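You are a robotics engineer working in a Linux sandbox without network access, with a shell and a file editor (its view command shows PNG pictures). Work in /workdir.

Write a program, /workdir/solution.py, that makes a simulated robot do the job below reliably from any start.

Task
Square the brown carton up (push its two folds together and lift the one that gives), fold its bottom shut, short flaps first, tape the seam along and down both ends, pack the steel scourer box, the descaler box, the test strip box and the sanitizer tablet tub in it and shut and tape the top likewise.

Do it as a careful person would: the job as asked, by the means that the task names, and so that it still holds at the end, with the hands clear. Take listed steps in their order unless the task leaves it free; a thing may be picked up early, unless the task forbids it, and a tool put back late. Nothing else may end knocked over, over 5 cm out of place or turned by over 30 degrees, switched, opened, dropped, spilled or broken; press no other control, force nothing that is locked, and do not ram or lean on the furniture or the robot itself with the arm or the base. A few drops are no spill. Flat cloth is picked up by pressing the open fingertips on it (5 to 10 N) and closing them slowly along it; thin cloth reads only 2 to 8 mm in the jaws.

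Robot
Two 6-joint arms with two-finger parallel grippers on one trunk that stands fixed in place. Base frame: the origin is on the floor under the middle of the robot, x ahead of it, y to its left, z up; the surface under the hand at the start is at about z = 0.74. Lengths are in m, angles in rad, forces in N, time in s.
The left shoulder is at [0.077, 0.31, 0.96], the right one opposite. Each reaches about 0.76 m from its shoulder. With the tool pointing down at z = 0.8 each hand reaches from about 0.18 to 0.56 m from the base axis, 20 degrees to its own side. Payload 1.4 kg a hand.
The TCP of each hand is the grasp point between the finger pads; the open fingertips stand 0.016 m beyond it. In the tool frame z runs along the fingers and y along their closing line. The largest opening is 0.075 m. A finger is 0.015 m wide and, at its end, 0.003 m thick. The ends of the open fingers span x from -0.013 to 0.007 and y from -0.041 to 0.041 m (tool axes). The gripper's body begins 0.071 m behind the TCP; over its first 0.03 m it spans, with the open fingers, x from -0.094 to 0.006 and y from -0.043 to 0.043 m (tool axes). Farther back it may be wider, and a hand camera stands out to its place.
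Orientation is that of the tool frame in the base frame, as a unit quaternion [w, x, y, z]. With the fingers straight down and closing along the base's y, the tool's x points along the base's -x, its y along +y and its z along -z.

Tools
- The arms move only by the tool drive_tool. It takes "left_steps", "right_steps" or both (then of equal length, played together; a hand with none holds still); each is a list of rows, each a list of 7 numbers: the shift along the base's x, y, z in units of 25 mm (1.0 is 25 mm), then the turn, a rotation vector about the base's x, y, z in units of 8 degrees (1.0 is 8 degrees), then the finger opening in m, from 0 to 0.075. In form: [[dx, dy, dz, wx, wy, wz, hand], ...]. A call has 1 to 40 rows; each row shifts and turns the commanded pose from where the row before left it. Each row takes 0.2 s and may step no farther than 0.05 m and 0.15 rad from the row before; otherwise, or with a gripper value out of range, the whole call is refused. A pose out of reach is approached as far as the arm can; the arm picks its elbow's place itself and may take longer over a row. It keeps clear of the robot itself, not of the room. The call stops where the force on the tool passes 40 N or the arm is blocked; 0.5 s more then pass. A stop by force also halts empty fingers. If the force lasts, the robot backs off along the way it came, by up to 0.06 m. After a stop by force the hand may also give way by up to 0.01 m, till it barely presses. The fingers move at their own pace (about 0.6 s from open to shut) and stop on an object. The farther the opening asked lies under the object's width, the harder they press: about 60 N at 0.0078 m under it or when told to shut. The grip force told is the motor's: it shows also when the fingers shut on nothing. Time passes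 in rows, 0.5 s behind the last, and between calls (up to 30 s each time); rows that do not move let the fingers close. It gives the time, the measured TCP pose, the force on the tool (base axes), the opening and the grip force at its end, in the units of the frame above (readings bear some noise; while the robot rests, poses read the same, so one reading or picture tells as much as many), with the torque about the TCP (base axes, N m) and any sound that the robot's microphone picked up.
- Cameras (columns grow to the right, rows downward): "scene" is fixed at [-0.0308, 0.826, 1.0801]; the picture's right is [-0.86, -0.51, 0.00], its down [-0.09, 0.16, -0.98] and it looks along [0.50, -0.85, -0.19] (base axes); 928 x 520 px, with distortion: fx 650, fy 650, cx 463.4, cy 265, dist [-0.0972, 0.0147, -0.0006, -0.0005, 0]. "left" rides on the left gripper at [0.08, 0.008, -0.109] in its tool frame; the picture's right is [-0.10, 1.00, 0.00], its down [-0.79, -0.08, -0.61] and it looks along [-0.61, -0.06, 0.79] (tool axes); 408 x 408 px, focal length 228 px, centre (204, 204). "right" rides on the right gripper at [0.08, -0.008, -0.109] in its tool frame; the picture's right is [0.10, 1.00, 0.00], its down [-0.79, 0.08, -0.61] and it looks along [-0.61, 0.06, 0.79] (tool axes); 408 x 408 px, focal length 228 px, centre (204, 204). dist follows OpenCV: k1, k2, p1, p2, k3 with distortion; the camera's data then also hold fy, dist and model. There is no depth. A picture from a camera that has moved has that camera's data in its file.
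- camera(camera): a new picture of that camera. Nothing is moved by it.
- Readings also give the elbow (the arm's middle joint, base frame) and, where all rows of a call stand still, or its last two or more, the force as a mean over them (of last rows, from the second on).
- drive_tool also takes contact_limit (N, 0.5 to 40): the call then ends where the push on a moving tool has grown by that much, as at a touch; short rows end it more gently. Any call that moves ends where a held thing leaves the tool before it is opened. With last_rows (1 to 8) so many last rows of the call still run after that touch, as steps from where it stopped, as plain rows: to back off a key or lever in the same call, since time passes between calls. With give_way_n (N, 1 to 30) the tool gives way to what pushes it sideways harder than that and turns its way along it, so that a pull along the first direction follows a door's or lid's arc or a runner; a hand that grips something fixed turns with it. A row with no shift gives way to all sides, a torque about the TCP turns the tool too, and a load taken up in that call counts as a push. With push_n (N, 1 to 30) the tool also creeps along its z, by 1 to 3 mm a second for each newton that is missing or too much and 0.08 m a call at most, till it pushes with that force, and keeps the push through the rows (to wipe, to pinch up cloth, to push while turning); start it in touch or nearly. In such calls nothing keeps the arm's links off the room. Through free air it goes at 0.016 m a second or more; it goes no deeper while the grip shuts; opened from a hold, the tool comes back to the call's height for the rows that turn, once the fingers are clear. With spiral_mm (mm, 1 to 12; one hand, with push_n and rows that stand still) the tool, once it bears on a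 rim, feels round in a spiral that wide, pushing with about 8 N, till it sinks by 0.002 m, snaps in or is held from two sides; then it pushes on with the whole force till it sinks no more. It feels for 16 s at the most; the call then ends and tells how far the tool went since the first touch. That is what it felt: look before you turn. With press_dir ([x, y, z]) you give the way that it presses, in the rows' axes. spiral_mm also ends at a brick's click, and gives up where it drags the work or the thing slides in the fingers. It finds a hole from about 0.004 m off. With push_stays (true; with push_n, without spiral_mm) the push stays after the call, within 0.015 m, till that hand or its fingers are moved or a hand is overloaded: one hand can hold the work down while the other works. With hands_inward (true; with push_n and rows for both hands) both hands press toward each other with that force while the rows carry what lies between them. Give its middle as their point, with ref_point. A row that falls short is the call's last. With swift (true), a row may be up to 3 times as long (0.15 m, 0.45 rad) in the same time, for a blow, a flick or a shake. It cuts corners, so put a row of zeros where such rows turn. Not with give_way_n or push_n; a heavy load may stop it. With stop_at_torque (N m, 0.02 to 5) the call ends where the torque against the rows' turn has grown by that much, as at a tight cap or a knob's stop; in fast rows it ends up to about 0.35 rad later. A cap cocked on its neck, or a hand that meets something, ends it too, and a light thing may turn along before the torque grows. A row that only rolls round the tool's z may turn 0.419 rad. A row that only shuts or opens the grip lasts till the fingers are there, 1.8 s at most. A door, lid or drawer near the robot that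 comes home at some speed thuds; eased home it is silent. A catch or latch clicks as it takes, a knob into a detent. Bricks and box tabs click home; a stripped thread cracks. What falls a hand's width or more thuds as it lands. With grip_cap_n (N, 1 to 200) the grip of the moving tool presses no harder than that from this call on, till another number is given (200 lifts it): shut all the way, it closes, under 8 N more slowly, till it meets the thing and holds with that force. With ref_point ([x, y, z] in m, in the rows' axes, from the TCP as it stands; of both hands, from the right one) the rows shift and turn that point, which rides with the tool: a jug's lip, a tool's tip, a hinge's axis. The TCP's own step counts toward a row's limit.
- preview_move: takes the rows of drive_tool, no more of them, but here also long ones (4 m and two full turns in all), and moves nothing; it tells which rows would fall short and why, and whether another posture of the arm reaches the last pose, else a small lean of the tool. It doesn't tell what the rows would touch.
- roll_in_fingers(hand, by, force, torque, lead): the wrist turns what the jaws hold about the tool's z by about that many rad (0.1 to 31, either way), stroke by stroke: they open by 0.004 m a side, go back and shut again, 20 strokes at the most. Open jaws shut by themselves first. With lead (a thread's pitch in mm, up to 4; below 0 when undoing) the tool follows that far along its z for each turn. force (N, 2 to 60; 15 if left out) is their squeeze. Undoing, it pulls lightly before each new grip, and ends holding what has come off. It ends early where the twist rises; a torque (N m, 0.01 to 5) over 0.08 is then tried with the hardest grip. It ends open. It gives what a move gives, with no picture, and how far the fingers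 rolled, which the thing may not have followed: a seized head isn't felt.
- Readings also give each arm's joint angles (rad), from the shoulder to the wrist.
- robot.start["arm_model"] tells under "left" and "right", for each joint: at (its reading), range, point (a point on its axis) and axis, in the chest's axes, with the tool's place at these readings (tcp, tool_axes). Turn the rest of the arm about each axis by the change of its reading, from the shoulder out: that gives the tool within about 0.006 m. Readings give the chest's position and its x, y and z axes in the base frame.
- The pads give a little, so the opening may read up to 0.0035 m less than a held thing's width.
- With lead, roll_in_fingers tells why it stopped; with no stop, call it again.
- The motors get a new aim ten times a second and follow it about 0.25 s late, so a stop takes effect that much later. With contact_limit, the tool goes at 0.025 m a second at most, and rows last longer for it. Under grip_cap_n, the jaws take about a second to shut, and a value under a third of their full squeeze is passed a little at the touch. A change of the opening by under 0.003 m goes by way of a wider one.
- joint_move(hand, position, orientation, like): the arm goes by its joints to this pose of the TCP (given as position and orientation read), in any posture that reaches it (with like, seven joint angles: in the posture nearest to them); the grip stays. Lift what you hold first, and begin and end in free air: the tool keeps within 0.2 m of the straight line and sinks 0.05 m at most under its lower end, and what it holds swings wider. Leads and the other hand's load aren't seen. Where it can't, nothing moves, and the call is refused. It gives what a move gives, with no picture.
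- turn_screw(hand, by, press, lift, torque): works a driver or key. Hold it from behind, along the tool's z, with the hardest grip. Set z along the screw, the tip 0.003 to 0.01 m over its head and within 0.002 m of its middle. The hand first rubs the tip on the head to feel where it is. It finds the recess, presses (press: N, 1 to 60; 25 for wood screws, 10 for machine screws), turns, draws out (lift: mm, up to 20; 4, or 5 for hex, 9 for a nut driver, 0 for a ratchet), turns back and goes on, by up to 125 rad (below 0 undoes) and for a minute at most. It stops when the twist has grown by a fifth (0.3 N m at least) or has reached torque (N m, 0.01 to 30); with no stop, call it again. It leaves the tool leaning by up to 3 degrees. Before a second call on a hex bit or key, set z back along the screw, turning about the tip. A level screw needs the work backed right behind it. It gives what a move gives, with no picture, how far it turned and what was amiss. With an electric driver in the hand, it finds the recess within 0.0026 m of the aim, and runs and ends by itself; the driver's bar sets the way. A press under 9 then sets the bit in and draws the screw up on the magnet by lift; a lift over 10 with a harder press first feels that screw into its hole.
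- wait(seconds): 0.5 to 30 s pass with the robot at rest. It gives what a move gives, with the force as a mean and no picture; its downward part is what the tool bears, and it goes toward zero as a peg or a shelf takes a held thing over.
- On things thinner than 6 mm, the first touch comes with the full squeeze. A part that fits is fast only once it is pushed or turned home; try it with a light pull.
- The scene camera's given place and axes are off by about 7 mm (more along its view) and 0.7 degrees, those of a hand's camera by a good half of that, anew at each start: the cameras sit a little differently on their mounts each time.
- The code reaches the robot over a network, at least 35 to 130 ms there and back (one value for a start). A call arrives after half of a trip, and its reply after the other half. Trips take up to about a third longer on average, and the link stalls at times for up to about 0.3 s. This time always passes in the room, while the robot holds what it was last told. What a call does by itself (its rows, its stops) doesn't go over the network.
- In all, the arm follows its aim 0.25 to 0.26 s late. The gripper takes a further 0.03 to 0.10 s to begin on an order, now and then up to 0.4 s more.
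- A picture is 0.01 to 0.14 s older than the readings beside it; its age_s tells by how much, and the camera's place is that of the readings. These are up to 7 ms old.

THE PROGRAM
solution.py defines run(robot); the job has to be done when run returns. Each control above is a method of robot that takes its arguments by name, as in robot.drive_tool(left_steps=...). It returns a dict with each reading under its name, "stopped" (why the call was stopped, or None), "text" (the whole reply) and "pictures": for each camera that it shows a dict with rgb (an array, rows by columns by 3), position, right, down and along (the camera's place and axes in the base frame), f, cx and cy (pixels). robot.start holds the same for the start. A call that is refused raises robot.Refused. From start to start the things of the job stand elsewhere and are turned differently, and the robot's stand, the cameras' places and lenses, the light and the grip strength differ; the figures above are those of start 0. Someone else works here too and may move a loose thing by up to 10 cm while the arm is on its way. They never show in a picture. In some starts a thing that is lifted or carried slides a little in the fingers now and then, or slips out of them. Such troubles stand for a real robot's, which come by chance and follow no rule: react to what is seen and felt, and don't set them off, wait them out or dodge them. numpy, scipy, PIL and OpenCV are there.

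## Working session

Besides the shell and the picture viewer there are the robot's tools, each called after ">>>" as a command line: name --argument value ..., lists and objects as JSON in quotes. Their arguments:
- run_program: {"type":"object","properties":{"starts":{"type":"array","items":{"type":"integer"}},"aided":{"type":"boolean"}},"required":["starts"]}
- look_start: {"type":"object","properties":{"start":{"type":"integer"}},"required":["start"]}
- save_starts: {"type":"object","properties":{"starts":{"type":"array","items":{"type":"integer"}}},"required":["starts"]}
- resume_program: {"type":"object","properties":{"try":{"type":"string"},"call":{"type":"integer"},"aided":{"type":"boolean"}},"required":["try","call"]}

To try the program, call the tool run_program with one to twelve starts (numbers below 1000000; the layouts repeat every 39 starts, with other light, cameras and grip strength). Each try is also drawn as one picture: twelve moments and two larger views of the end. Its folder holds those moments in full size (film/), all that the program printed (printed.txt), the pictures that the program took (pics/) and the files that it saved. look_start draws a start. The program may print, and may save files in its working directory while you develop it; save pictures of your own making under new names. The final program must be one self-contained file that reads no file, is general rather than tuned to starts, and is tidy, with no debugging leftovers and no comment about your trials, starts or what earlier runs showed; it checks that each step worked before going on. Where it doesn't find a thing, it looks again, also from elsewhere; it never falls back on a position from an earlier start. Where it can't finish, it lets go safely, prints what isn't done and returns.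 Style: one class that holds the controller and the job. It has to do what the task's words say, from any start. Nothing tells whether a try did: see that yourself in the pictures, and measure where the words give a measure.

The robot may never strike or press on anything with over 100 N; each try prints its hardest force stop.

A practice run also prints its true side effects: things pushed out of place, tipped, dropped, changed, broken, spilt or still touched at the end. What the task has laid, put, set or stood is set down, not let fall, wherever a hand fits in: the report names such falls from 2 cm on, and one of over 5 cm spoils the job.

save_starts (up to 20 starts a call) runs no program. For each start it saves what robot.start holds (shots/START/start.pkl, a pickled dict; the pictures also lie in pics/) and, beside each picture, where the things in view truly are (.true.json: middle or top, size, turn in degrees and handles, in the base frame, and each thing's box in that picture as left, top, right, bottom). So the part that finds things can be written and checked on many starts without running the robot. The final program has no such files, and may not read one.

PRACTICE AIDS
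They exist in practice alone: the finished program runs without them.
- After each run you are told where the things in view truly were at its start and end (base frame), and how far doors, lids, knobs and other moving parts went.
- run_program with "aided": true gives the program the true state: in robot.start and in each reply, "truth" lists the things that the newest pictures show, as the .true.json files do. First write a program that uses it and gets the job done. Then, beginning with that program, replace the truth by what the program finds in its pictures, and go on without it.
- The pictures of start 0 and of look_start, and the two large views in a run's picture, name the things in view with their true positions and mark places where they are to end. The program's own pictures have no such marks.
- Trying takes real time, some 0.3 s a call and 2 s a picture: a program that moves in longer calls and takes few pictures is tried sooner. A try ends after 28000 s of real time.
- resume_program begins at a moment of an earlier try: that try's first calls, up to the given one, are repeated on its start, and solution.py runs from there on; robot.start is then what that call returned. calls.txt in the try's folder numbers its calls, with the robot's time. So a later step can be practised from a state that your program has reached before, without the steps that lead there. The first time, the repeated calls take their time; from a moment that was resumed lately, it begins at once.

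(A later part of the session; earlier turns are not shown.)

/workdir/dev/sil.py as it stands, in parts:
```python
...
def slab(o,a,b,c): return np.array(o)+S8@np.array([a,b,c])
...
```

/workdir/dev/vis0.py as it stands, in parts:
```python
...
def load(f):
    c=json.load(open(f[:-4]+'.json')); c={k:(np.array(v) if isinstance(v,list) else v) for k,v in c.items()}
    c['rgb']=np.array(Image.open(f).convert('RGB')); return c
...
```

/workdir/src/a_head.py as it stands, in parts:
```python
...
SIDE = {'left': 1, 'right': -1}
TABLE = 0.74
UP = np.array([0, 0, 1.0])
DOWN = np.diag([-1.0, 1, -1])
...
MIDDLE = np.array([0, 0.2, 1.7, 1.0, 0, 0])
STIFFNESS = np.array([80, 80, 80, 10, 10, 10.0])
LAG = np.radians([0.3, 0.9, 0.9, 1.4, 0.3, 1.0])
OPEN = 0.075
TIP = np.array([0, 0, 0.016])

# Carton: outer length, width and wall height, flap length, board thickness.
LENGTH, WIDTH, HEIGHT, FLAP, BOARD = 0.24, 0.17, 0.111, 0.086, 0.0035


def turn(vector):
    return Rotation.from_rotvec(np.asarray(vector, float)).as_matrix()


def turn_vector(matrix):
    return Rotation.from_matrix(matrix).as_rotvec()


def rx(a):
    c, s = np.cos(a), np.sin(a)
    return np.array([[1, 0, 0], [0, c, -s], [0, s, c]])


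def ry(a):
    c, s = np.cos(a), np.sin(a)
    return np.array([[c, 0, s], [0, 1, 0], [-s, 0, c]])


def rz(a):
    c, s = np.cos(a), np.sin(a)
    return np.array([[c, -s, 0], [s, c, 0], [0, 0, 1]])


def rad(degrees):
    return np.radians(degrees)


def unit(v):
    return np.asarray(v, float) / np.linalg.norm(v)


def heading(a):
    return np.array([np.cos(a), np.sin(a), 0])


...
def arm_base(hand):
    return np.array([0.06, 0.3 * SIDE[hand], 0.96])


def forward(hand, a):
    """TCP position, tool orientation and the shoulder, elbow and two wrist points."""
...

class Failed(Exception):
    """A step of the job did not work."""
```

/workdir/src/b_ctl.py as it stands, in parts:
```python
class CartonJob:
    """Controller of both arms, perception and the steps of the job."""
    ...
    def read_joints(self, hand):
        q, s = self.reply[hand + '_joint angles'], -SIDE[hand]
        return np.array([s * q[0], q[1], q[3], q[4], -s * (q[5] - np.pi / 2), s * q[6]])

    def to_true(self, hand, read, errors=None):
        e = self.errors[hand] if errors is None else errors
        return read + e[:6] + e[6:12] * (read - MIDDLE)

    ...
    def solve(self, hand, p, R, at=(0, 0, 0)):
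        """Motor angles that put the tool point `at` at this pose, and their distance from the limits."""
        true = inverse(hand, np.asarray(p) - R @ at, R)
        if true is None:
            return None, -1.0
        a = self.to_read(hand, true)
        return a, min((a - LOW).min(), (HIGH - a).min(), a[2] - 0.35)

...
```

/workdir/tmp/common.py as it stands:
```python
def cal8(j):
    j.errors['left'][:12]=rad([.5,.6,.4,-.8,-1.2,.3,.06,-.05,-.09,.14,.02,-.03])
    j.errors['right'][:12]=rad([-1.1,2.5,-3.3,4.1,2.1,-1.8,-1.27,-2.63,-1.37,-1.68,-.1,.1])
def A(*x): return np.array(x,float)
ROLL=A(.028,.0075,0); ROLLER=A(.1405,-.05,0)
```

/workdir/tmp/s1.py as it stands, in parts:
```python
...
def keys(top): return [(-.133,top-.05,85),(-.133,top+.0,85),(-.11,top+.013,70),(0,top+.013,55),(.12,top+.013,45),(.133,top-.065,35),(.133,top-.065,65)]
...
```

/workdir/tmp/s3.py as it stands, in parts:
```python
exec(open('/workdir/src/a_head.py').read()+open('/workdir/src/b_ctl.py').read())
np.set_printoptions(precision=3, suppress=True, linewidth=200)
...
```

View /workdir/tmp/a.png

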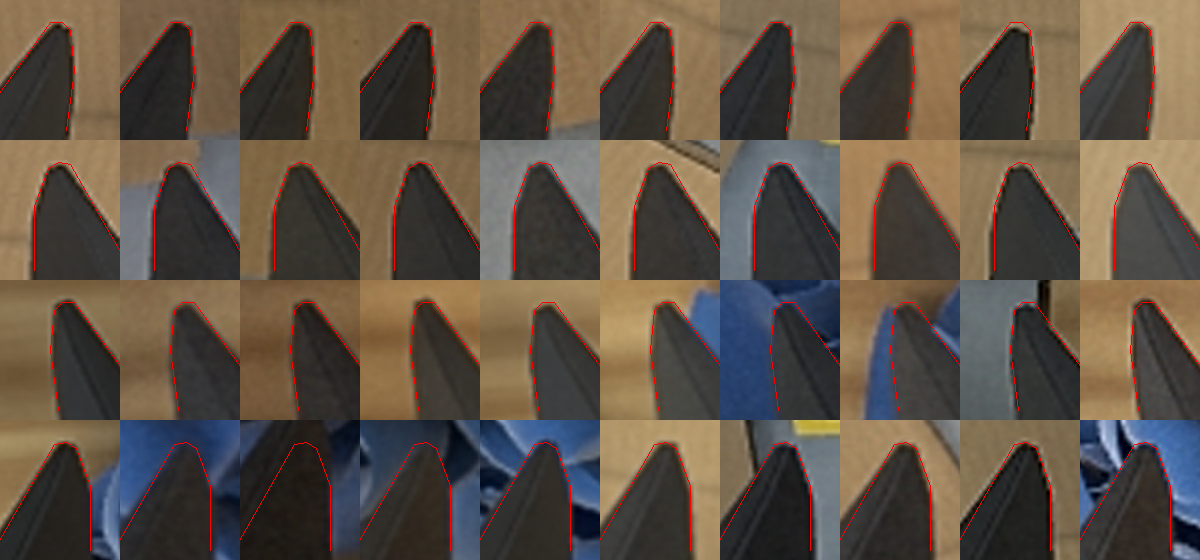

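```bash
cd /workdir; sed -n '/^def run/,$p' runs/017_start8/solution.py | head -40; cat tmp/cal.py | head -30; ls runs/017_start8/pics | wc -l; cat runs/017_start8/pics/*right.json | head -c 900; python3 - <<'E'
import pickle,numpy as np
L=pickle.load(open('/workdir/tmp/lay.pkl','rb')); print(type(L)); 
x=L[0]; print(type(x), x.keys() if hasattr(x,'keys') else x)
for s in range(39):
    S=pickle.load(open(f'/workdir/shots/{s}/start.pkl','rb'))
    x=L[s]; print(s,np.round(x['m'][:2],2),round(x['yaw']),np.round(S['left_position'],2),np.round(S['right_position'],2),end=' | ' if s%2==0 else '\n')
E
```

```text
def run(robot):
    b=Bot(robot); rng=np.random.default_rng(1)
    c=np.array([t for t in robot.start['truth'] if t['name']=='brown carton'][0]['centre'])+[0,-.085,0]
    park={h:np.array([.5*SIDE[h],-.3,1.3,1.1,0,0]) for h in SIDE}
    for h in SIDE:
        b.goq(**park)
        for k in range(20):
            for tr in range(200):
                a=sample(h,rng,c); a0=ik(h,*b.des[h])
                P=np.array([fk(h,a0+(a-a0)*f)[0] for f in np.linspace(0,1,12)])
                if P[:,2].min()>.89 and P[:,0].max()<.54: break
            b.goq(**{h:a},step=.09); b.snap(h); b.log[-1]['hand']=h
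    b.save()
import sys; sys.path.insert(0,'/workdir/dev')
from sil import *
ALL={}
for s in (8,3,5):
    L=pickle.load(open(f'runs/017_start{s}/log.pkl','rb')); T=[t for o in L for t in o['truth'] if t['name']=='brown carton'][0]
    B=flat()@Rz(T['yaw']).T+[*T['centre'][:2],.74]; ims=[]; ALL[s]=[]
    for o in L:
        h=o['hand']; c={k:(np.array(v) if isinstance(v,(list,tuple)) else v) for k,v in o['pictures'][h].items()}
        x,C,e,n,obs=fit(c,h,B); st=o['state']; p=np.array(st[h+'_position']); R=qR(st[h+'_orientation']); a=angles(h,st[h+'_joint angles'])
        dp=c['position']+x[:3]+rv(x[3:])@(p-c['position'])-p
        if s==8: print(h[0],np.round(np.degrees(a)),'dp',np.round(dp*1e3),'dR tool',np.round(np.degrees(R.T@x[3:]),1),'sd',np.round(np.sqrt(np.diag(C)[:3].sum())*1e3,1),round(e,2),n)
        ims.append(draw(moved(c,x),B,obs[2])); c.pop('rgb'); ALL[s].append(dict(h=h,c=c,x=x,C=C,e=e,n=n,obs=obs,a=a,p=p,R=R,fo=o['fo'][h],F=st[h+'_wrist_force'],M=st[h+'_ft_torque']))
    if s==8: Image.fromarray(np.vstack([np.hstack(ims[1:3]),np.hstack(ims[21:23])])).save('tmp/a.png')
    print(s,[(d['c']['f'],d['c']['cx'],d['c']['cy'],np.round(d['R'].T@(d['c']['position']-d['p']),4),np.round(d['R'].T@d['c']['along'],3)) for d in (ALL[s][0],ALL[s][-1])])
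pickle.dump(ALL,open('tmp/cal.pkl','wb'))
86
{"position": [0.2468, -0.2303, 1.1074], "right": [-0.1054, 0.9944, 0.009], "down": [0.7864, 0.0778, 0.6128], "along": [0.6087, 0.0716, -0.7902], "f": 227.7, "cx": 204.0, "cy": 204.0, "age_s": 0.053}{"position": [0.2203, -0.5299, 0.9761], "right": [-0.8405, 0.3987, -0.3668], "down": [-0.1135, 0.5324, 0.8388], "along": [0.5297, 0.7467, -0.4023], "f": 227.7, "cx": 204.0, "cy": 204.0, "age_s": 0.038}{"position": [0.3825, -0.305, 1.027], "right": [-0.9567, 0.288, 0.0428], "down": [0.2262, 0.6427, 0.732], "along": [0.1833, 0.7099, -0.68], "f": 227.7, "cx": 204.0, "cy": 204.0, "age_s": 0.049}{"position": [0.3121, -0.1534, 1.0728], "right": [0.8674, 0.4946, -0.0537], "down": [0.3569, -0.5432, 0.76], "along": [0.3468, -0.6784, -0.6477], "f": 227.7, "cx": 204.0, "cy": 204.0, "age_s": 0.056}{"position": [0.3819, -0.2009, 1.0827], "right": [0.8553, 0.5128, 0.0747], "down": [0.468, -0.8263, 0.3135], <class 'dict'>
<class 'dict'> dict_keys(['brown carton', 'steel scourer box', 'brown carton inside', 'descaler box', 'test strip box', 'sanitizer tablet tub', 'brown carton front bottom flap', 'brown carton left bottom flap', 'brown carton back bottom flap', 'brown carton left wall', 'brown carton right bottom flap', 'brown carton back wall', 'blue tea towel', 'brown carton left top flap', 'brown carton front top flap', 'brown carton back top flap', 'm', 'yaw'])
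0 [ 0.49 -0.2 ] -90 [0.27 0.45 1.01] [ 0.3  -0.14  0.96] | 1 [ 0.37 -0.21] -77 [0.27 0.45 0.96] [ 0.31 -0.13  0.98]
2 [ 0.36 -0.25] -89 [0.29 0.42 0.96] [ 0.34 -0.27  0.96] | 3 [ 0.34 -0.25] -90 [0.29 0.42 0.95] [ 0.31 -0.24  0.96]
4 [ 0.35 -0.23] -75 [0.28 0.43 0.96] [ 0.35 -0.18  0.96] | 5 [ 0.46 -0.07] -111 [0.32 0.24 1.02] [ 0.27 -0.04  0.96]
6 [ 0.5  -0.26] -101 [0.32 0.1  0.96] [ 0.28 -0.17  1.01] | 7 [ 0.47 -0.15] -73 [0.29 0.16 1.  ] [ 0.32 -0.09  0.96]
8 [ 0.39 -0.25] -90 [0.27 0.04 1.  ] [ 0.33 -0.22  1.  ] | 9 [ 0.47 -0.21] -93 [0.27 0.45 1.01] [ 0.35 -0.17  0.96]
10 [ 0.4  -0.26] -77 [0.29 0.42 0.96] [ 0.33 -0.21  0.96] | 11 [ 0.47 -0.15] -95 [0.35 0.19 0.96] [ 0.31 -0.11  0.96]
12 [0.52 0.21] -42 [0.26 0.37 0.96] [0.27 0.01 0.98] | 13 [ 0.38 -0.27] -74 [0.29 0.42 0.96] [ 0.34 -0.2   0.96]
14 [ 0.31 -0.28] -112 [0.27 0.04 0.96] [ 0.3  -0.25  0.98] | 15 [ 0.4  -0.16] -78 [0.34 0.2  0.96] [ 0.27 -0.07  0.99]
16 [ 0.48 -0.17] -83 [0.31 0.12 0.96] [ 0.34 -0.2   0.96] | 17 [ 0.34 -0.2 ] -90 [0.27 0.45 0.96] [ 0.35 -0.18  0.96]
18 [ 0.44 -0.2 ] -90 [0.27 0.46 1.01] [ 0.34 -0.19  0.96] | 19 [ 0.44 -0.15] -70 [0.29 0.17 1.01] [ 0.31 -0.11  0.96]
20 [ 0.49 -0.21] -123 [0.27 0.45 1.01] [ 0.31 -0.13  0.96] | 21 [ 0.43 -0.15] -76 [0.31 0.13 0.96] [ 0.31 -0.13  0.96]
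22 [ 0.29 -0.16] -77 [0.34 0.21 0.96] [ 0.27 -0.05  0.96] | 23 [ 0.38 -0.22] -79 [0.28 0.44 0.95] [ 0.3  -0.15  1.02]
24 [ 0.37 -0.15] -88 [0.29 0.16 1.01] [ 0.26 -0.09  0.99] | 25 [ 0.32 -0.09] -81 [0.31 0.29 0.96] [ 0.27 -0.03  0.98]
26 [ 0.39 -0.25] -90 [0.29 0.43 0.98] [ 0.34 -0.25  0.96] | 27 [ 0.44 -0.3 ] -90 [0.27 0.05 0.96] [ 0.3  -0.25  1.01]
28 [ 0.36 -0.21] -111 [0.3  0.13 0.96] [ 0.28 -0.17  1.02] | 29 [ 0.5  -0.22] -124 [0.31 0.11 0.96] [ 0.28 -0.17  0.99]
30 [ 0.38 -0.16] -74 [0.34 0.2  0.96] [ 0.3  -0.14  1.  ] | 31 [ 0.37 -0.19] -71 [0.31 0.13 0.96] [ 0.3  -0.14  0.96]
32 [ 0.36 -0.23] -65 [0.29 0.42 0.96] [ 0.28 -0.17  1.03] | 33 [ 0.39 -0.25] -90 [0.29 0.42 0.96] [ 0.34 -0.21  0.96]
34 [ 0.44 -0.3 ] -90 [0.3  0.4  0.96] [ 0.34 -0.27  0.96] | 35 [ 0.3  -0.19] -88 [0.32 0.1  0.96] [ 0.3  -0.13  0.96]
36 [ 0.39 -0.23] -77 [0.32 0.08 0.96] [ 0.29 -0.16  1.02] | 37 [ 0.44 -0.1 ] -66 [0.29 0.17 0.99] [ 0.31 -0.11  0.96]
38 [ 0.46 -0.25] -96 [0.32 0.1  0.96] [ 0.34 -0.19  0.96] | 
```

```bash
cd /workdir; python3 - <<'E'
import re
s=open('src/a_head.py').read()
s=s.replace("LAG = np.radians([0.3, 0.9, 0.9, 1.4, 0.3, 1.0])\n","LAG = np.radians([0.22, 0.1, 0.62, 0.8, 0.8, 0.72])\n")
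s=s.replace('''# Carton: outer length, width and wall height, flap length, board thickness.
LENGTH, WIDTH, HEIGHT, FLAP, BOARD = 0.24, 0.17, 0.111, 0.086, 0.0035
''','''# Outlines of the open fingertips in the right hand's picture (px), and the points that they start from.
TIP_OUTLINES = (np.array([(-21, 25), (-3, 0), (0, 0), (2, 2), (3, 12), (1, 27)], float),
                np.array([(-7, 27), (-7, 11), (-3.5, 1.5), (-1, 0), (2, 0.5), (16, 25)], float))
TIP_POINTS = np.array([[0.0077, -0.0394, 0.0135], [0.0073, 0.0386, 0.0135]])
HAND_OUTLINE = np.array([(142, 165), (110, 195), (45, 243), (2, 300), (60, 408), (340, 408), (385, 298), (272, 176),
                         (252, 180), (252, 300), (205, 300), (195, 272), (143, 268), (151, 185)], float)

# Carton: inner length and width, height of the long walls, flap length, board thickness.
LENGTH, WIDTH, HEIGHT, FLAP, BOARD = 0.24, 0.17, 0.112, 0.086, 0.0035
''')
s=s.replace('''class Failed(Exception):''','''def slab(corner, a, b, c):
    """The eight corners of the block that three edges span."""
    return corner + np.array(list(itertools.product((0, 1.0), repeat=3))) @ np.array([a, b, c])


def carton_slabs(corner, bottom, top):
    """Walls and flaps about the carton's middle: x along the long walls, z from bottom to top.

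    `corner` is the angle between the walls, `bottom` and `top` how far the four flaps are folded in.
    """
    long, short = np.array([LENGTH, 0, 0]), WIDTH * heading(-corner)
    start, slabs = -(long + short) / 2, []
    for k, side in enumerate((long, short, -long, -short)):
        along = unit(side)
        out = np.cross(UP, along)
        half = HEIGHT / 2 - k % 2 * 0.004
        slabs.append(slab(start - half * UP, side, 2 * half * UP, BOARD * out))
        for end, fold in ((-UP, bottom[k]), (UP, top[k])):
            way, face = np.cos(fold) * end - np.sin(fold) * out, np.cos(fold) * out + np.sin(fold) * end
            hinge = start + half * end + BOARD / 2 * out + 0.003 * along
            slabs.append(slab(hinge - BOARD / 2 * face, side - 0.006 * along, FLAP * way, BOARD * face))
        start = start + side
    return np.array(slabs)


def flat_slabs(x, y, yaw):
    """The flat carton on the table; `yaw` points from the fold that rests to the fold that gives."""
    axes = np.c_[heading(yaw), -UP, heading(yaw + np.pi / 2)]
    return carton_slabs(rad(2), np.zeros(4), np.zeros(4)) @ axes.T + [x, y, TABLE + 0.0067]


def project(view, points, eye=None):
    position, axes = eye or view['eye']
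    q = (points - position) @ axes
    return q[..., :2] / np.maximum(q[..., 2:], 0.01) * view['f'] + [view['cx'], view['cy']]


def sample(image, pixels, **options):
    return map_coordinates(image, np.moveaxis(pixels[..., ::-1], -1, 0), **{'order': 1, 'mode': 'nearest', **options})


def brownness(rgb):
    rgb = rgb.astype(np.float32)
    return (rgb[..., 0] - rgb[..., 2]) / (rgb.mean(2) + 25)


def outline(view, slabs, eye=None, step=5):
    """Points on the silhouette of these blocks, as (block, corner, corner, fraction), and its normals."""
    height, width = view['rgb'].shape[:2]
    covered = np.zeros((2 * height, 2 * width), np.uint8)
    places, normals = [], []
    for k, corners in enumerate(np.clip(project(view, slabs, eye), -3000, 3000)):
        hull = cv2.convexHull(corners.astype(np.float32), returnPoints=False)[:, 0]
        cv2.fillConvexPoly(covered, np.int32(np.round(corners[hull] * 32)), 1, 8, 4)
        for a, b in zip(hull, np.roll(hull, -1)):
            edge = corners[b] - corners[a]
            count = min(80, int(np.linalg.norm(edge) / step))
            places += [(k, a, b, (i + 0.5) / count) for i in range(count)]
            normals += [unit([edge[1], -edge[0]])] * count if count else []
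    places, normals = np.reshape(places, (-1, 4)), np.reshape(normals, (-1, 2))
    pixels = project(view, on_edges(slabs, places), eye)
    keep = ((pixels > 3) & (pixels < [width - 4, height - 4])).all(1)
    for off in (0.8, 2.5):
        keep &= sample(covered, 2 * (pixels + off * normals), order=0) == 0
    return places[keep], normals[keep], pixels[keep]


def on_edges(slabs, places):
    k, a, b = places[:, :3].astype(int).T
    return slabs[k, a] + places[:, 3:] * (slabs[k, b] - slabs[k, a])


def find_edges(score, hidden, pixels, normals, reach):
    """How far along each normal the score drops from high to low, and whether it does."""
    steps = np.arange(-reach - 2, reach + 2.1, 0.5)
    line = pixels[:, None] + normals[:, None] * steps[:, None]
    value, blind = sample(score, line), sample(hidden, line, order=0, mode='constant', cval=1)
    drop, steps = value[:, :-6] - value[:, 6:], steps[3:-3]
    drop[(blind[:, :-6] | blind[:, 6:] > 0) | (value[:, 6:] > 0.22)] = 0
    best = np.argmax(drop * np.exp(-0.5 * (steps / reach / 1.5) ** 2), 1)
    strength = drop[np.arange(len(best)), best]
    weight = np.clip(drop - strength[:, None] / 2, 0, None) * (np.abs(steps - steps[best][:, None]) <= 2.5)
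    return (weight * steps).sum(1) / (weight.sum(1) + 1e-9), (strength > 0.25) & (np.abs(steps[best]) < reach)


def find_fingertips(view):
    """Pixels of the two open fingertips, or None where they do not stand out from what is behind them."""
    mirror = -SIDE[view['hand']]
    grey, found = view['rgb'].max(2).astype(np.float32)[:, ::mirror], []
    for shape, best in zip(TIP_OUTLINES, ((141, 171), (265, 181))):
        along = np.linspace(0, len(shape) - 1, 400)
        line = np.c_[[np.interp(along, range(len(shape)), c) for c in shape.T]].T
        arc = np.r_[0, np.cumsum(np.linalg.norm(np.diff(line, axis=0), axis=1))]
        line = line[np.searchsorted(arc, np.arange(0.5, arc[-1]))]
        normals = np.gradient(line, axis=0) @ [[0, -1], [1, 0]]
        normals /= np.linalg.norm(normals, axis=1, keepdims=True)
        for reach, step in ((22, 1), (1.2, 0.1)):
            tries = np.stack(np.meshgrid(*[np.arange(-reach, reach + 0.01, step)] * 2), -1).reshape(-1, 1, 2) + best
            outer, inner = sample(grey, tries + line + normals), sample(grey, tries + line - normals)
            contrast = ((outer - inner) / (outer + inner + 20)).mean(1)
            best = tries[contrast.argmax(), 0]
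        if contrast.max() < 0.2:
            return None
        found.append(best if mirror > 0 else [len(grey[0]) - 1 - best[0], best[1]])
    return np.array(found)


class Failed(Exception):''')
open('src/a_head.py','w').write(s)
E
cat > tmp/cal4.py <<'E'
import sys,pickle; sys.path.insert(0,'/workdir/dev')
exec(open('src/a_head.py').read())
np.set_printoptions(precision=4,suppress=True,linewidth=200)
from vis0 import load
for h in SIDE:
    X=[]
    for s in range(39):
        c=load(f'shots/{s}/pics/000_{h}.png'); c['hand']=h; t=find_fingertips(c)
        if t is not None: X.append(t)
    X=np.array(X); m=np.median(X,0); ok=np.abs(X-m).max((1,2))<16; m=X[ok].mean(0); print(h,len(X),ok.sum(),m,X[ok].std(0), np.linalg.norm(X[ok,0]-X[ok,1],axis=1).mean(),np.linalg.norm(X[ok,0]-X[ok,1],axis=1).std())
    S=pickle.load(open(f'shots/38/start.pkl','rb')); w,x,y,z=S[h+'_orientation']; R=Rotation.from_quat([x,y,z,w]).as_matrix()
    c['eye']=np.array([.0801,.0079*SIDE[h],-.1096]),R.T@np.c_[c['right'],c['down'],c['along']]
    print(project(c,TIP_POINTS*[1,-SIDE[h],1]))
E
python3 tmp/cal4.py
```

```text
left 29 29 [[262.1138 172.1207]
 [139.9724 182.4   ]] [[4.9429 5.513 ]
 [4.3801 4.8842]] 122.57797602250878 4.2531693356452624
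[[266.4785 169.8126]
 [142.0363 180.8764]]
right 38 38 [[141.7684 170.6684]
 [265.9632 181.3132]] [[3.65   4.0719]
 [3.7841 3.7726]] 124.65189103649024 3.6976533064007957
[[140.7274 169.4928]
 [265.1826 180.6263]]
```

```bash
cd /workdir; sed -i 's/TIP_POINTS = .*/TIP_POINTS = np.array([[0.0068, -0.0385, 0.0145], [0.0066, 0.0397, 0.0145]])/' src/a_head.py; python3 tmp/cal4.py | grep -A1 '^\[\['; 
cat > src/c_see.py <<'E'

    # ------------------------------------------------------------------ cameras and calibration

    def look(self, hand):
        """A picture of a hand's camera, with the camera's place in the tool and in the room."""
        view = dict(self.robot.camera(camera=hand)['pictures'][hand], hand=hand, joints=self.read_joints(hand))
        p, R, _ = forward(hand, view['joints'])
        view['mount'] = R.T @ (view['position'] - p), R.T @ np.c_[view['right'], view['down'], view['along']]
        view['eye'] = self.eye(view)
        return view

    def mounted(self, view, errors):
        place, axes = view['mount']
        return place + axes @ errors[12:15], axes @ turn(errors[15:18])

    def eye(self, view, errors=None):
        errors = self.errors[view['hand']] if errors is None else errors
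        p, R, _ = forward(view['hand'], self.to_true(view['hand'], view['joints'], errors))
        place, axes = self.mounted(view, errors)
        return p + R @ place, R @ axes

    def own_hand(self, view):
        """Mask of the open gripper in its own camera's picture."""
        shape = HAND_OUTLINE if view['hand'] == 'right' else HAND_OUTLINE * [-1, 1] + [407, 0]
        mask = cv2.fillPoly(np.zeros(view['rgb'].shape[:2], np.uint8), [np.int32(shape)], 1)
        return cv2.dilate(mask, np.ones((9, 9), np.uint8))

    def fit_eye(self, view, slabs, reaches):
        """The camera pose that lays the blocks' silhouette on the picture's brown, and how well that fits."""
        score, hidden = brownness(view['rgb']), self.own_hand(view)
        position, axes = view['eye']
        shift = np.zeros(6)

        def shifted(x):
            return position + x[:3], turn(x[3:]) @ axes

        for reach in reaches:
            places, normals, pixels = outline(view, slabs, shifted(shift))
            if len(places) < 30:
                return None
            offsets, found = find_edges(score, hidden, pixels, normals, reach)
            if found.sum() < 30:
                return None
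            points, normals = on_edges(slabs, places[found]), normals[found]
            seen = pixels[found] + normals * offsets[found, None]
            leeway = np.repeat([0.03 if reach < 10 else 0.003, 0.1], 3)
            fit = least_squares(lambda x: np.r_[((project(view, points, shifted(x)) - seen) * normals).sum(1), x / leeway],
                                shift, loss='cauchy' if reach < 20 else 'soft_l1', f_scale=max(0.7, reach / 6))
            shift = fit.x
        if np.median(np.abs(fit.fun[:-6])) > 0.3:
            return None
        spread = np.linalg.inv(fit.jac.T @ fit.jac) / 2 + np.diag(np.repeat([0.0007, 0.002], 3) ** 2)
        return shifted(shift), np.linalg.cholesky(np.linalg.inv(spread)).T

    def adjust(self, sightings, fingertips, flat):
        """Fit both arms' errors and the flat carton's pose to all sightings of it and of the fingertips."""
        leeway = np.r_[np.tile(np.r_[[0.04] * 6, [0.02] * 5, 0.005, 0.003, 0.003, 0.006, [0.007] * 3], 2), 0.1, 0.1, 0.3]
        prior = np.r_[np.zeros(36), flat]

        def misfit(x):
            errors, parts = dict(zip(SIDE, x[:36].reshape(2, 18))), []
            for view, then, (position, axes), weight in sightings:
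                back = rz(then[2] - x[38])
                p, R = self.eye(view, errors[view['hand']])
                p = back @ (p - [x[36], x[37], 0]) + [then[0], then[1], 0]
                parts.append(weight @ np.r_[p - position, turn_vector(back @ R @ axes.T)])
            for view, pixels in fingertips:
                points = TIP_POINTS * [1, -SIDE[view['hand']], 1]
                parts.append((project(view, points, self.mounted(view, errors[view['hand']])) - pixels).ravel() / 0.8)
            return np.concatenate([*parts, (x - prior) / leeway])

        fit = least_squares(misfit, np.r_[self.errors['left'], self.errors['right'], flat], x_scale=leeway, loss='soft_l1', f_scale=2)
        self.errors = dict(zip(SIDE, fit.x[:36].reshape(2, 18)))
        self.cov = np.linalg.inv(fit.jac.T @ fit.jac)
        return fit.x[36:], np.linalg.norm(fit.fun[:6 * len(sightings)].reshape(-1, 6), axis=1)
E
cat > tmp/cal5.py <<'E'
import sys,pickle,time; sys.path.insert(0,'/workdir/dev')
exec(''.join(open(f'src/{n}.py').read() for n in ('a_head','b_ctl','c_see')))
np.set_printoptions(precision=2,suppress=True,linewidth=200)
class R_:
    def camera(s,camera): return s.o
for s in (8,3,5):
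    L=pickle.load(open(f'runs/017_start{s}/log.pkl','rb')); T=[t for o in L for t in o['truth'] if t['name']=='brown carton'][0]
    r=R_(); r.start=L[0]['state']; j=CartonJob(r); yaw=rad(T['yaw']); flat=np.r_[T['centre'][:2]+.085*heading(yaw)[:2],yaw]
    S=[];F=[]; t0=time.time()
    for o in L:
        r.o=o; j.reply=o['state']; v=j.look(o['hand']); f=j.fit_eye(v,flat_slabs(*flat),(25,15,8,4,3))
        if f: S.append((v,flat,*f))
        if sum(x[0]['hand']==v['hand'] for x in F)<2:
            t=find_fingertips(v)
            if t is not None: F.append((v,t))
    print(s,len(S),time.time()-t0,[x[1].ravel() for x in F])
    for sub in (S,S[::3],S[1::3]):
        j.errors={h:np.zeros(18) for h in SIDE}
        x,res=j.adjust(sub,F,flat); print(' flat err',(x-flat)*[1e3,1e3,57.3],'res',np.median(res),res.max(),time.time()-t0)
        for h in SIDE: e=j.errors[h]; print('  ',h[0],np.degrees(e[:12]),e[12:15]*1e3,np.degrees(e[15:]))
        if s==8:
            new=j.errors; j.errors={h:np.zeros(18) for h in SIDE}; exec(open('tmp/common.py').read()); cal8(j)
            qs=[('right',A(0,-.0375,.016),j.solve('right',A(.396,-.473,.744),rx(rad(20))@DOWN,A(0,-.0375,.016))[0]),('left',TIP,j.solve('left',A(.39,-.035,.737),rx(rad(-30))@ry(rad(-22))@DOWN,TIP)[0]),('right',TIP*0,j.solve('right',A(.329,-.557,.764),ry(rad(-25))@DOWN)[0])]
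            j.errors=new
            for h,at,a in qs: p,R,_=forward(h,j.to_true(h,a)); print('     ',h,(p+R@at)*1e3)
            if sub is S: pickle.dump(new,open('tmp/err8.pkl','wb'))
E
python3 tmp/cal5.py
```

```text
[[264.5542 170.4144]
 [140.9755 181.1136]]
--
[[142.6553 170.0965]
 [266.2415 180.8639]]
8 39 1.733954906463623 [array([259.8, 164.4, 139.5, 174.9]), array([259.5, 164.5, 139.8, 175.1]), array([134.5, 172. , 267.8, 183.2]), array([134.7, 170.4, 267.8, 183.4])]
 flat err [-11.03 -10.06  -1.84] res 2.682133027571712 43.18053244744976 4.459701299667358
   l [-1.1   0.52 -0.82  0.26 -1.38  0.53 -0.41  0.31 -0.04 -0.77 -0.59 -0.14] [ 2.23  4.82 -5.3 ] [-0.03  0.19  0.37]
   r [-2.74 -0.44  1.23  2.1   2.09 -1.16 -0.14 -0.09 -0.08 -0.71 -0.18 -0.12] [ 2.81 -3.17 10.45] [-0.37 -0.12 -0.31]
      right [ 375.71 -477.74  738.26]
      left [382.31 -42.39 737.43]
      right [ 305.04 -553.98  760.13]
 flat err [ -7.84 -13.39  -2.32] res 2.2768532510951576 39.60260126007879 5.293907880783081
   l [-1.27  1.12 -1.64  0.17 -1.4   1.19 -0.66 -0.14 -0.16 -0.9  -0.76  0.02] [ 2.29  5.74 -3.83] [0.31 0.25 0.26]
   r [-3.07  0.39  0.31  2.04  2.02 -1.11 -0.15 -0.41  0.32 -0.35  0.06 -0.21] [ 3.28 -3.01  9.55] [-0.25 -0.36 -0.23]
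      right [ 378.9  -481.93  737.  ]
      left [385.8  -45.05 738.29]
      right [ 306.58 -558.76  758.84]
 flat err [-9.9  -8.29 -1.43] res 2.3172971740163786 3.7278844236768203 6.092266321182251
   l [-0.89  0.49 -0.77  0.33 -1.38  0.54 -0.29 -0.33 -0.39 -1.08 -0.51  0.05] [ 2.05  4.49 -5.09] [-0.22  0.34  0.27]
   r [-2.48 -0.24  0.63  2.24  2.02 -1.1  -0.24  0.12  0.42  0.81 -0.18 -0.17] [ 2.38 -3.64 12.02] [-0.5   0.08 -0.31]
      right [ 379.55 -477.85  737.93]
      left [383.06 -41.83 739.59]
      right [ 310.93 -557.74  760.82]
3 40 1.6568248271942139 [array([256.7, 172.2, 140. , 184.7]), array([259.4, 175.5, 140. , 184.7]), array([135.1, 174. , 260. , 185.6]), array([135.2, 173.6, 260. , 185.5])]
 flat err [-13.82  -9.16  -1.78] res 3.2311152710033824 6.630135296130307 5.436143398284912
   l [-2.32  1.13 -0.83 -0.13  2.11 -0.09 -0.03  0.04 -0.12 -0.91  0.59  0.02] [ 3.04 -2.68 -6.78] [-0.36 -0.41  0.44]
   r [-1.09 -0.05  0.79  2.71 -1.36 -2.29 -0.22 -0.04  0.29 -0.53  0.01 -0.04] [ 4.56 -1.66  1.61] [ 0.46  0.06 -0.27]
 flat err [-9.07 -5.38 -1.79] res 2.474392093429068 3.667081581737712 6.638633489608765
   l [-1.99  1.6  -1.85  1.06  2.14  0.79 -0.34  0.14 -0.12 -2.39  0.11  0.05] [ 3.29 -2.34 -6.11] [-0.31 -0.33  0.14]
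   r [-0.73  1.08 -0.64  2.89 -1.44 -2.   -0.37 -0.68  0.62  0.07  0.21 -0.07] [ 3.97 -1.96  2.27] [ 0.46  0.24 -0.12]
 flat err [-16.51  -9.49  -2.07] res 2.511004073069738 5.4696289437675745 7.776183605194092
   l [-2.46  1.08 -0.68 -0.15  1.95  0.86  0.11 -0.15 -0.33 -0.73  0.4   0.31] [ 3.09 -3.28 -6.53] [-0.44 -0.27  0.09]
   r [-0.85 -0.44  1.23  2.67 -1.24 -1.86  0.6   0.49  0.31 -0.53 -0.31 -0.27] [ 5.19 -1.52  1.33] [ 0.59 -0.23 -0.23]
5 40 1.7908031940460205 [array([261.7, 170. , 140. , 180.8]), array([261.6, 169.6, 140. , 180.8]), array([143.7, 167.4, 268.8, 178. ]), array([143.7, 167.5, 268.8, 178.4])]
 flat err [-4.45 -0.83 -0.22] res 2.7631430964791828 6.730850264035281 3.749682664871216
   l [ 0.02 -0.12  0.56  1.1  -0.01  3.01 -0.01 -0.04  0.14 -0.13  0.41 -0.17] [ 0.08  0.04 -2.49] [0.03 0.37 0.65]
   r [ 0.58  0.17  0.14  0.44 -2.18 -0.08  0.15  0.05  0.04 -0.26  0.23 -0.2 ] [-0.78  1.27  1.68] [-0.22  0.07 -0.63]
 flat err [-3.4  -1.65 -0.28] res 2.3987078009140714 4.651239097289776 4.415058135986328
   l [-0.01  0.43 -0.    1.37 -0.22  3.25 -0.15 -0.43  0.2   0.05  0.34 -0.41] [-0.47 -0.5  -2.38] [-0.21  0.6   0.68]
   r [ 0.14 -0.03  0.48  0.16 -2.08 -0.83  0.51  0.06  0.25  0.16  0.27 -0.28] [-0.58  1.46  1.62] [-0.1  -0.2  -0.25]
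 flat err [-3.55 -2.6   0.  ] res 2.093803213228671 3.63585046150799 5.268121242523193
   l [-0.21  0.17  0.23  1.03  0.34  2.65  0.43 -0.54 -0.03 -0.27  0.31 -0.13] [ 0.15  0.28 -2.58] [0.05 0.47 0.35]
   r [ 0.64  0.43 -0.53  0.89 -2.22 -0.84 -0.44 -0.18 -0.75 -0.89 -0.19  0.03] [-0.93  1.02  1.94] [-0.29  0.   -0.36]
```

```bash
cd /workdir; cat > tmp/cal6.py <<'E'
import sys,pickle,time,os; sys.path.insert(0,'/workdir/dev')
exec(''.join(open(f'src/{n}.py').read() for n in ('a_head','b_ctl','c_see')))
np.set_printoptions(precision=1,suppress=True,linewidth=200)
class R_:
    def camera(s,camera): return s.o
if not os.path.exists('tmp/cal6.pkl'):
  D={}
  for s in (8,3,5):
    L=pickle.load(open(f'runs/017_start{s}/log.pkl','rb')); T=[t for o in L for t in o['truth'] if t['name']=='brown carton'][0]
    r=R_(); r.start=L[0]['state']; j=CartonJob(r); yaw=rad(T['yaw']); flat=np.r_[T['centre'][:2]+.085*heading(yaw)[:2],yaw]
    S=[];F=[];prev={}
    for o in L:
        r.o=o; j.reply=o['state']; v=j.look(o['hand']); f=j.fit_eye(v,flat_slabs(*flat),(25,15,8,4,3)); h=o['hand']
        v['dir']=np.sign(v['joints']-prev.get(h,v['joints'])); prev[h]=v['joints']
        if f: S.append((v,flat,*f))
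        if sum(x[0]['hand']==v['hand'] for x in F)<4:
            t=find_fingertips(v)
            if t is not None: F.append((v,t))
        v.pop('rgb')
    D[s]=S,F,flat
  pickle.dump(D,open('tmp/cal6.pkl','wb'))
D=pickle.load(open('tmp/cal6.pkl','rb'))
def grav(h,a):
    p,R,(sh,el,pi,wr)=forward(h,a); side=rz(a[0])[:,1]; swing=rz(a[0])@ry(a[1]+a[2]+a[3]-np.pi/2)[:,2]
    ax=[UP,side,side,side,swing,R[:,2]]; pv=[arm_base(h),sh,el,pi,wr,wr]
    M=[(1,1.,(sh+el)/2),(2,.9,(el+pi)/2),(3,.4,(pi+wr)/2),(5,.7,p+R@[-.03,0,-.1])]
    return np.array([sum(ax[k]@np.cross(c-pv[k],[0,0,-9.8*m]) for n,m,c in M if n>=k) for k in range(6)])
SD=dict(o=[.04]*6,c=[.003,.003,.006,.007,.007,.007],g=[.02]*6,b=[.02]*3,t=[.02]*3,r=[.02]*2,k=[.004]*6,s=[.003]*3+[.02]*3)
for s,(S,F,flat) in D.items():
  for h in SIDE:
    E=[x for x in S if x[0]['hand']==h]; FF=[x for x in F if x[0]['hand']==h]
    for x in E: x[0]['g']=grav(h,x[0]['joints'])
    for mode in sys.argv[1:]:
        sd=np.concatenate([SD[m] for m in mode]); ix=np.cumsum([0]+[len(SD[m]) for m in mode])
        def f(t):
            P={m:np.zeros(len(v)) for m,v in SD.items()}; P.update({m:t[ix[i]:ix[i+1]] for i,m in enumerate(mode)}); out=[]
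            for v,_,(pos,ax),W in E:
                a=v['joints']; p,R,_=forward(h,a+P['o']+P['g']*(a-MIDDLE)+P['k']*v['dir']+P['s']*v['g']); o,C=v['mount']
                Q=turn([*P['r'],0]); p=Q@(p-arm_base(h))+arm_base(h)+P['b']; R=Q@R
                out.append(W@np.r_[p+R@(o+P['t']+C@P['c'][:3])-pos,turn_vector(R@C@turn(P['c'][3:])@ax.T)])
            for v,px in FF:
                o,C=v['mount']; out.append((project(v,TIP_POINTS*[1,-SIDE[h],1],(o+C@P['c'][:3],C@turn(P['c'][3:])))-px).ravel()/1.5)
            return np.r_[np.concatenate(out),t/sd]
        r=least_squares(f,sd*0,x_scale=sd,loss='cauchy',f_scale=3); t=r.x
        print(s,h[0],f'{mode:6s} {r.cost:4.0f}',*[m+str(t[ix[i]:ix[i+1]]*({'c':[1e3]*3+[57.3]*3,'b':1e3,'t':1e3,'k':573,'s':573}.get(m,57.3))) for i,m in enumerate(mode) if m!='c'])
E
python3 tmp/cal6.py oc ocg ocb oct ocs ocbk ocbks
```

```text
8 l oc      155 o[ 0.4  0.2  0.5 -0.5 -1.1  0. ]
8 l ocg     138 o[ 0.5 -0.1  0.2 -0.1 -1.3  0.1] g[-0.   0.3 -0.2 -0.7 -0.5 -0.2]
8 l ocb     150 o[ 0.5  0.5  0.2 -0.6 -1.2  0.1] b[-2.7  0.9  1.9]
8 l oct     144 o[ 0.4  0.4  0.5 -0.8 -1.2  0.4] t[ 1.8 -1.5 -5.5]
8 l ocs     137 o[ 0.5 -0.6 -0.1 -0.5 -1.3  0.2] s[ 0.   0.8  1.1  9.6 11.1 12. ]
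8 l ocbk    116 o[ 0.6  0.8 -0.2 -0.5 -1.   0.2] b[-4.2  1.4  3. ] k[-1.2 -0.8 -0.1 -1.2 -0.7 -2.2]
8 l ocbks   105 o[ 0.6  0.2 -0.6 -0.3 -1.2  0.4] b[-3.9  0.3  1.8] k[-1.2 -0.7 -0.1 -1.  -0.2 -2.1] s[-0.   0.6  0.9  8.1  9.7  4.3]
8 r oc      240 o[-1.1  1.9 -2.1  2.9  2.  -1.2]
8 r ocg     163 o[-1.   2.2 -2.2  2.8  2.  -1.2] g[-0.5 -1.6  0.  -0.3  0.3 -0.1]
8 r ocb     108 o[-1.  -0.7  0.9  2.6  2.1 -1.1] b[13.2  0.3 -4.6]
8 r oct     219 o[-1.2  1.8 -3.2  4.1  2.  -1.6] t[0.8 0.8 8.3]
8 r ocs     180 o[-1.1  3.4 -2.6  2.9  2.  -1.2] s[-0.  -2.5  0.9  5.9 -6.   9.1]
8 r ocbk     71 o[-1.  -0.6 -0.1  3.7  2.  -1.1] b[12.2  0.6 -7.4] k[-0.9 -0.4 -0.1 -2.5 -1.5 -1.6]
8 r ocbks    64 o[-0.9 -1.3  0.6  3.   2.1 -1.1] b[13.9  0.4 -5. ] k[-0.7 -0.5 -0.  -1.2 -1.3 -1.7] s[-0.   0.9  0.3  9.5  3.5  1.2]
3 l oc      120 o[-0.5  0.6  0.3 -0.7  1.7  0.1]
3 l ocg     106 o[-0.5  0.4  0.1 -0.4  2.   0.2] g[ 0.2  0.3 -0.1 -0.8  0.4  0. ]
3 l ocb     100 o[ 0.3  0.8  1.2 -1.6  1.7  1.2] b[-4.6 -5.4  6. ]
3 l oct     113 o[-0.4  0.5  0.6 -1.   1.6  0.8] t[ 0.5 -2.4 -1.6]
3 l ocs     102 o[-0.7  0.2 -0.7 -0.7  2.1  0.1] s[-0.   0.5  2.1  9.7 -8.7  8.8]
3 l ocbk     86 o[ 0.3  1.   0.7 -1.3  1.8  1.3] b[-5.8 -5.1  6.3] k[-0.8 -0.4 -0.1 -0.9 -0.  -1.5]
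3 l ocbks    65 o[ 0.1 -0.1 -0.7 -1.2  2.1  1.3] b[-4.7 -5.5  5. ] k[-0.8 -0.9  0.1 -0.3 -0.4 -1.3] s[ 0.   1.1  3.6  8.6 -2.3  1.1]
3 r oc      284 o[ 0.2  2.8 -2.8  3.3 -1.4 -2.5]
3 r ocg     197 o[ 0.2  2.6 -2.8  3.3 -1.4 -2.6] g[-0.5 -2.3 -0.2 -0.4  0.7 -0. ]
3 r ocb      93 o[ 0.3 -0.5  0.5  3.3 -1.4 -2.7] b[16.   3.8 -4.6]
3 r oct     269 o[-0.   2.5 -4.3  5.  -1.4 -3. ] t[0.8 1.7 9.8]
3 r ocs     213 o[ 0.2  4.5 -3.4  3.1 -1.4 -2.5] s[  0.   -3.9   1.7  -2.9 -10.2   6.2]
3 r ocbk     67 o[ 0.2 -0.4  0.1  3.7 -1.5 -2.8] b[15.2  4.2 -5.7] k[-1.4 -0.2  0.  -1.4 -1.1 -1.2]
3 r ocbks    51 o[ 0.2 -0.8  1.2  2.9 -1.4 -2.8] b[16.5  4.2 -1.1] k[-1.2 -0.5 -0.1 -0.4 -1.  -1.2] s[ 0.   0.6 -0.2 12.4  3.  -1.8]
5 l oc      114 o[ 0.4  0.2 -0.2  1.4 -0.2  3.3]
5 l ocg      81 o[ 0.3  0.5 -0.3  1.3 -0.   3.2] g[-0.1 -0.2  0.3  0.   0.5 -0.2]
5 l ocb      76 o[ 0.6 -0.3  0.9  1.2 -0.1  3.7] b[ 4.4 -5.4  0.7]
5 l oct     110 o[ 0.4  0.1 -0.3  1.7 -0.2  3.6] t[-0.3 -0.7  3.5]
5 l ocs      88 o[0.3 0.8 0.1 1.3 0.  3.2] s[  0.   -0.5  -1.2   8.9 -14.5  -3.6]
5 l ocbk     50 o[ 0.8  0.   0.3  1.5 -0.1  3.8] b[ 1.7 -5.6 -0.2] k[-1.2 -0.7  0.1 -0.7 -0.1 -2. ]
5 l ocbks    41 o[ 0.7 -0.3 -0.   1.6  0.1  3.8] b[ 1.5 -5.3 -1.4] k[-1.2 -1.1  0.4 -0.2 -0.4 -2. ] s[  0.    0.7  -0.3   9.6 -10.   -0.5]
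5 r oc      138 o[ 0.5  0.5 -0.7  0.8 -2.1 -0.8]
5 r ocg     111 o[ 0.5  0.8 -1.   0.8 -2.1 -0.8] g[-0.  -0.2  0.1 -0.4  0.3 -0.2]
5 r ocb     103 o[ 0.4  0.1  0.8 -0.2 -2.1 -0.8] b[4.8 3.4 2.2]
5 r oct     130 o[ 0.5  0.4 -0.8  1.  -2.1 -1.3] t[-0.6  1.6  3.6]
5 r ocs     118 o[ 0.5  1.1 -1.   0.7 -2.2 -0.8] s[-0.  -0.5  0.1  6.7 -8.5 15.8]
5 r ocbk     83 o[ 0.4  0.2  0.6 -0.  -2.2 -0.9] b[4.  3.  1.7] k[-0.6 -0.8 -0.4 -1.   0.5 -1.9]
5 r ocbks    80 o[ 0.3 -0.1  0.4  0.1 -2.2 -0.9] b[4.  3.6 0.8] k[-0.6 -0.8 -0.3 -0.6  0.3 -1.8] s[-0.   0.3  0.   4.2 -1.7  2.5]
```

```bash
cd /workdir; cat >> tmp/cal6.py <<'E'
        St=pickle.load(open(f'shots/{s}/start.pkl','rb')); q=St[h+'_joint angles']; sg=-SIDE[h]; a=np.array([sg*q[0],q[1],q[3],q[4],-sg*(q[5]-np.pi/2),sg*q[6]])
        P={m:np.zeros(len(v)) for m,v in SD.items()}; P.update({m:t[ix[i]:ix[i+1]] for i,m in enumerate(mode)})
        print('      start err',(forward(h,a+P['o']+P['s']*grav(h,a))[0]+P['b']-forward(h,a)[0])*1e3,np.degrees(a))
E
python3 tmp/cal6.py ocbk ocbks | grep start
```

```text
      start err [-1.5 -0.9 -0.2] [-45.2  19.   78.7  81.9  -0.5 -44.5]
      start err [-1.1 -1.6  0.9] [-45.2  19.   78.7  81.9  -0.5 -44.5]
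      start err [-2.7 -2.6 -0.6] [13.9 10.5 89.1 80.2  0.5 13.5]
      start err [-1.4 -2.6 -0.8] [13.9 10.5 89.1 80.2  0.5 13.5]
      start err [-6.9  2.5 -1. ] [ 24.2   6.5 103.8  70.5   0.7  23.6]
      start err [-5.4  2.2  0.5] [ 24.2   6.5 103.8  70.5   0.7  23.6]
      start err [ 0.5 -4.4 -1.1] [ 11.1   6.6 102.3  71.1   0.5  10.7]
      start err [ 1.  -4.4 -0.7] [ 11.1   6.6 102.3  71.1   0.5  10.7]
      start err [-4.3  2.1  0.1] [-12.2   8.6  86.5  84.6   0.5 -11.9]
      start err [-3.3  2.2  0.2] [-12.2   8.6  86.5  84.6   0.5 -11.9]
      start err [ 5.  -2.3 -2.6] [46.2 20.6 84.8 74.5  0.5 45.4]
      start err [ 5.6 -1.7 -2.8] [46.2 20.6 84.8 74.5  0.5 45.4]
```

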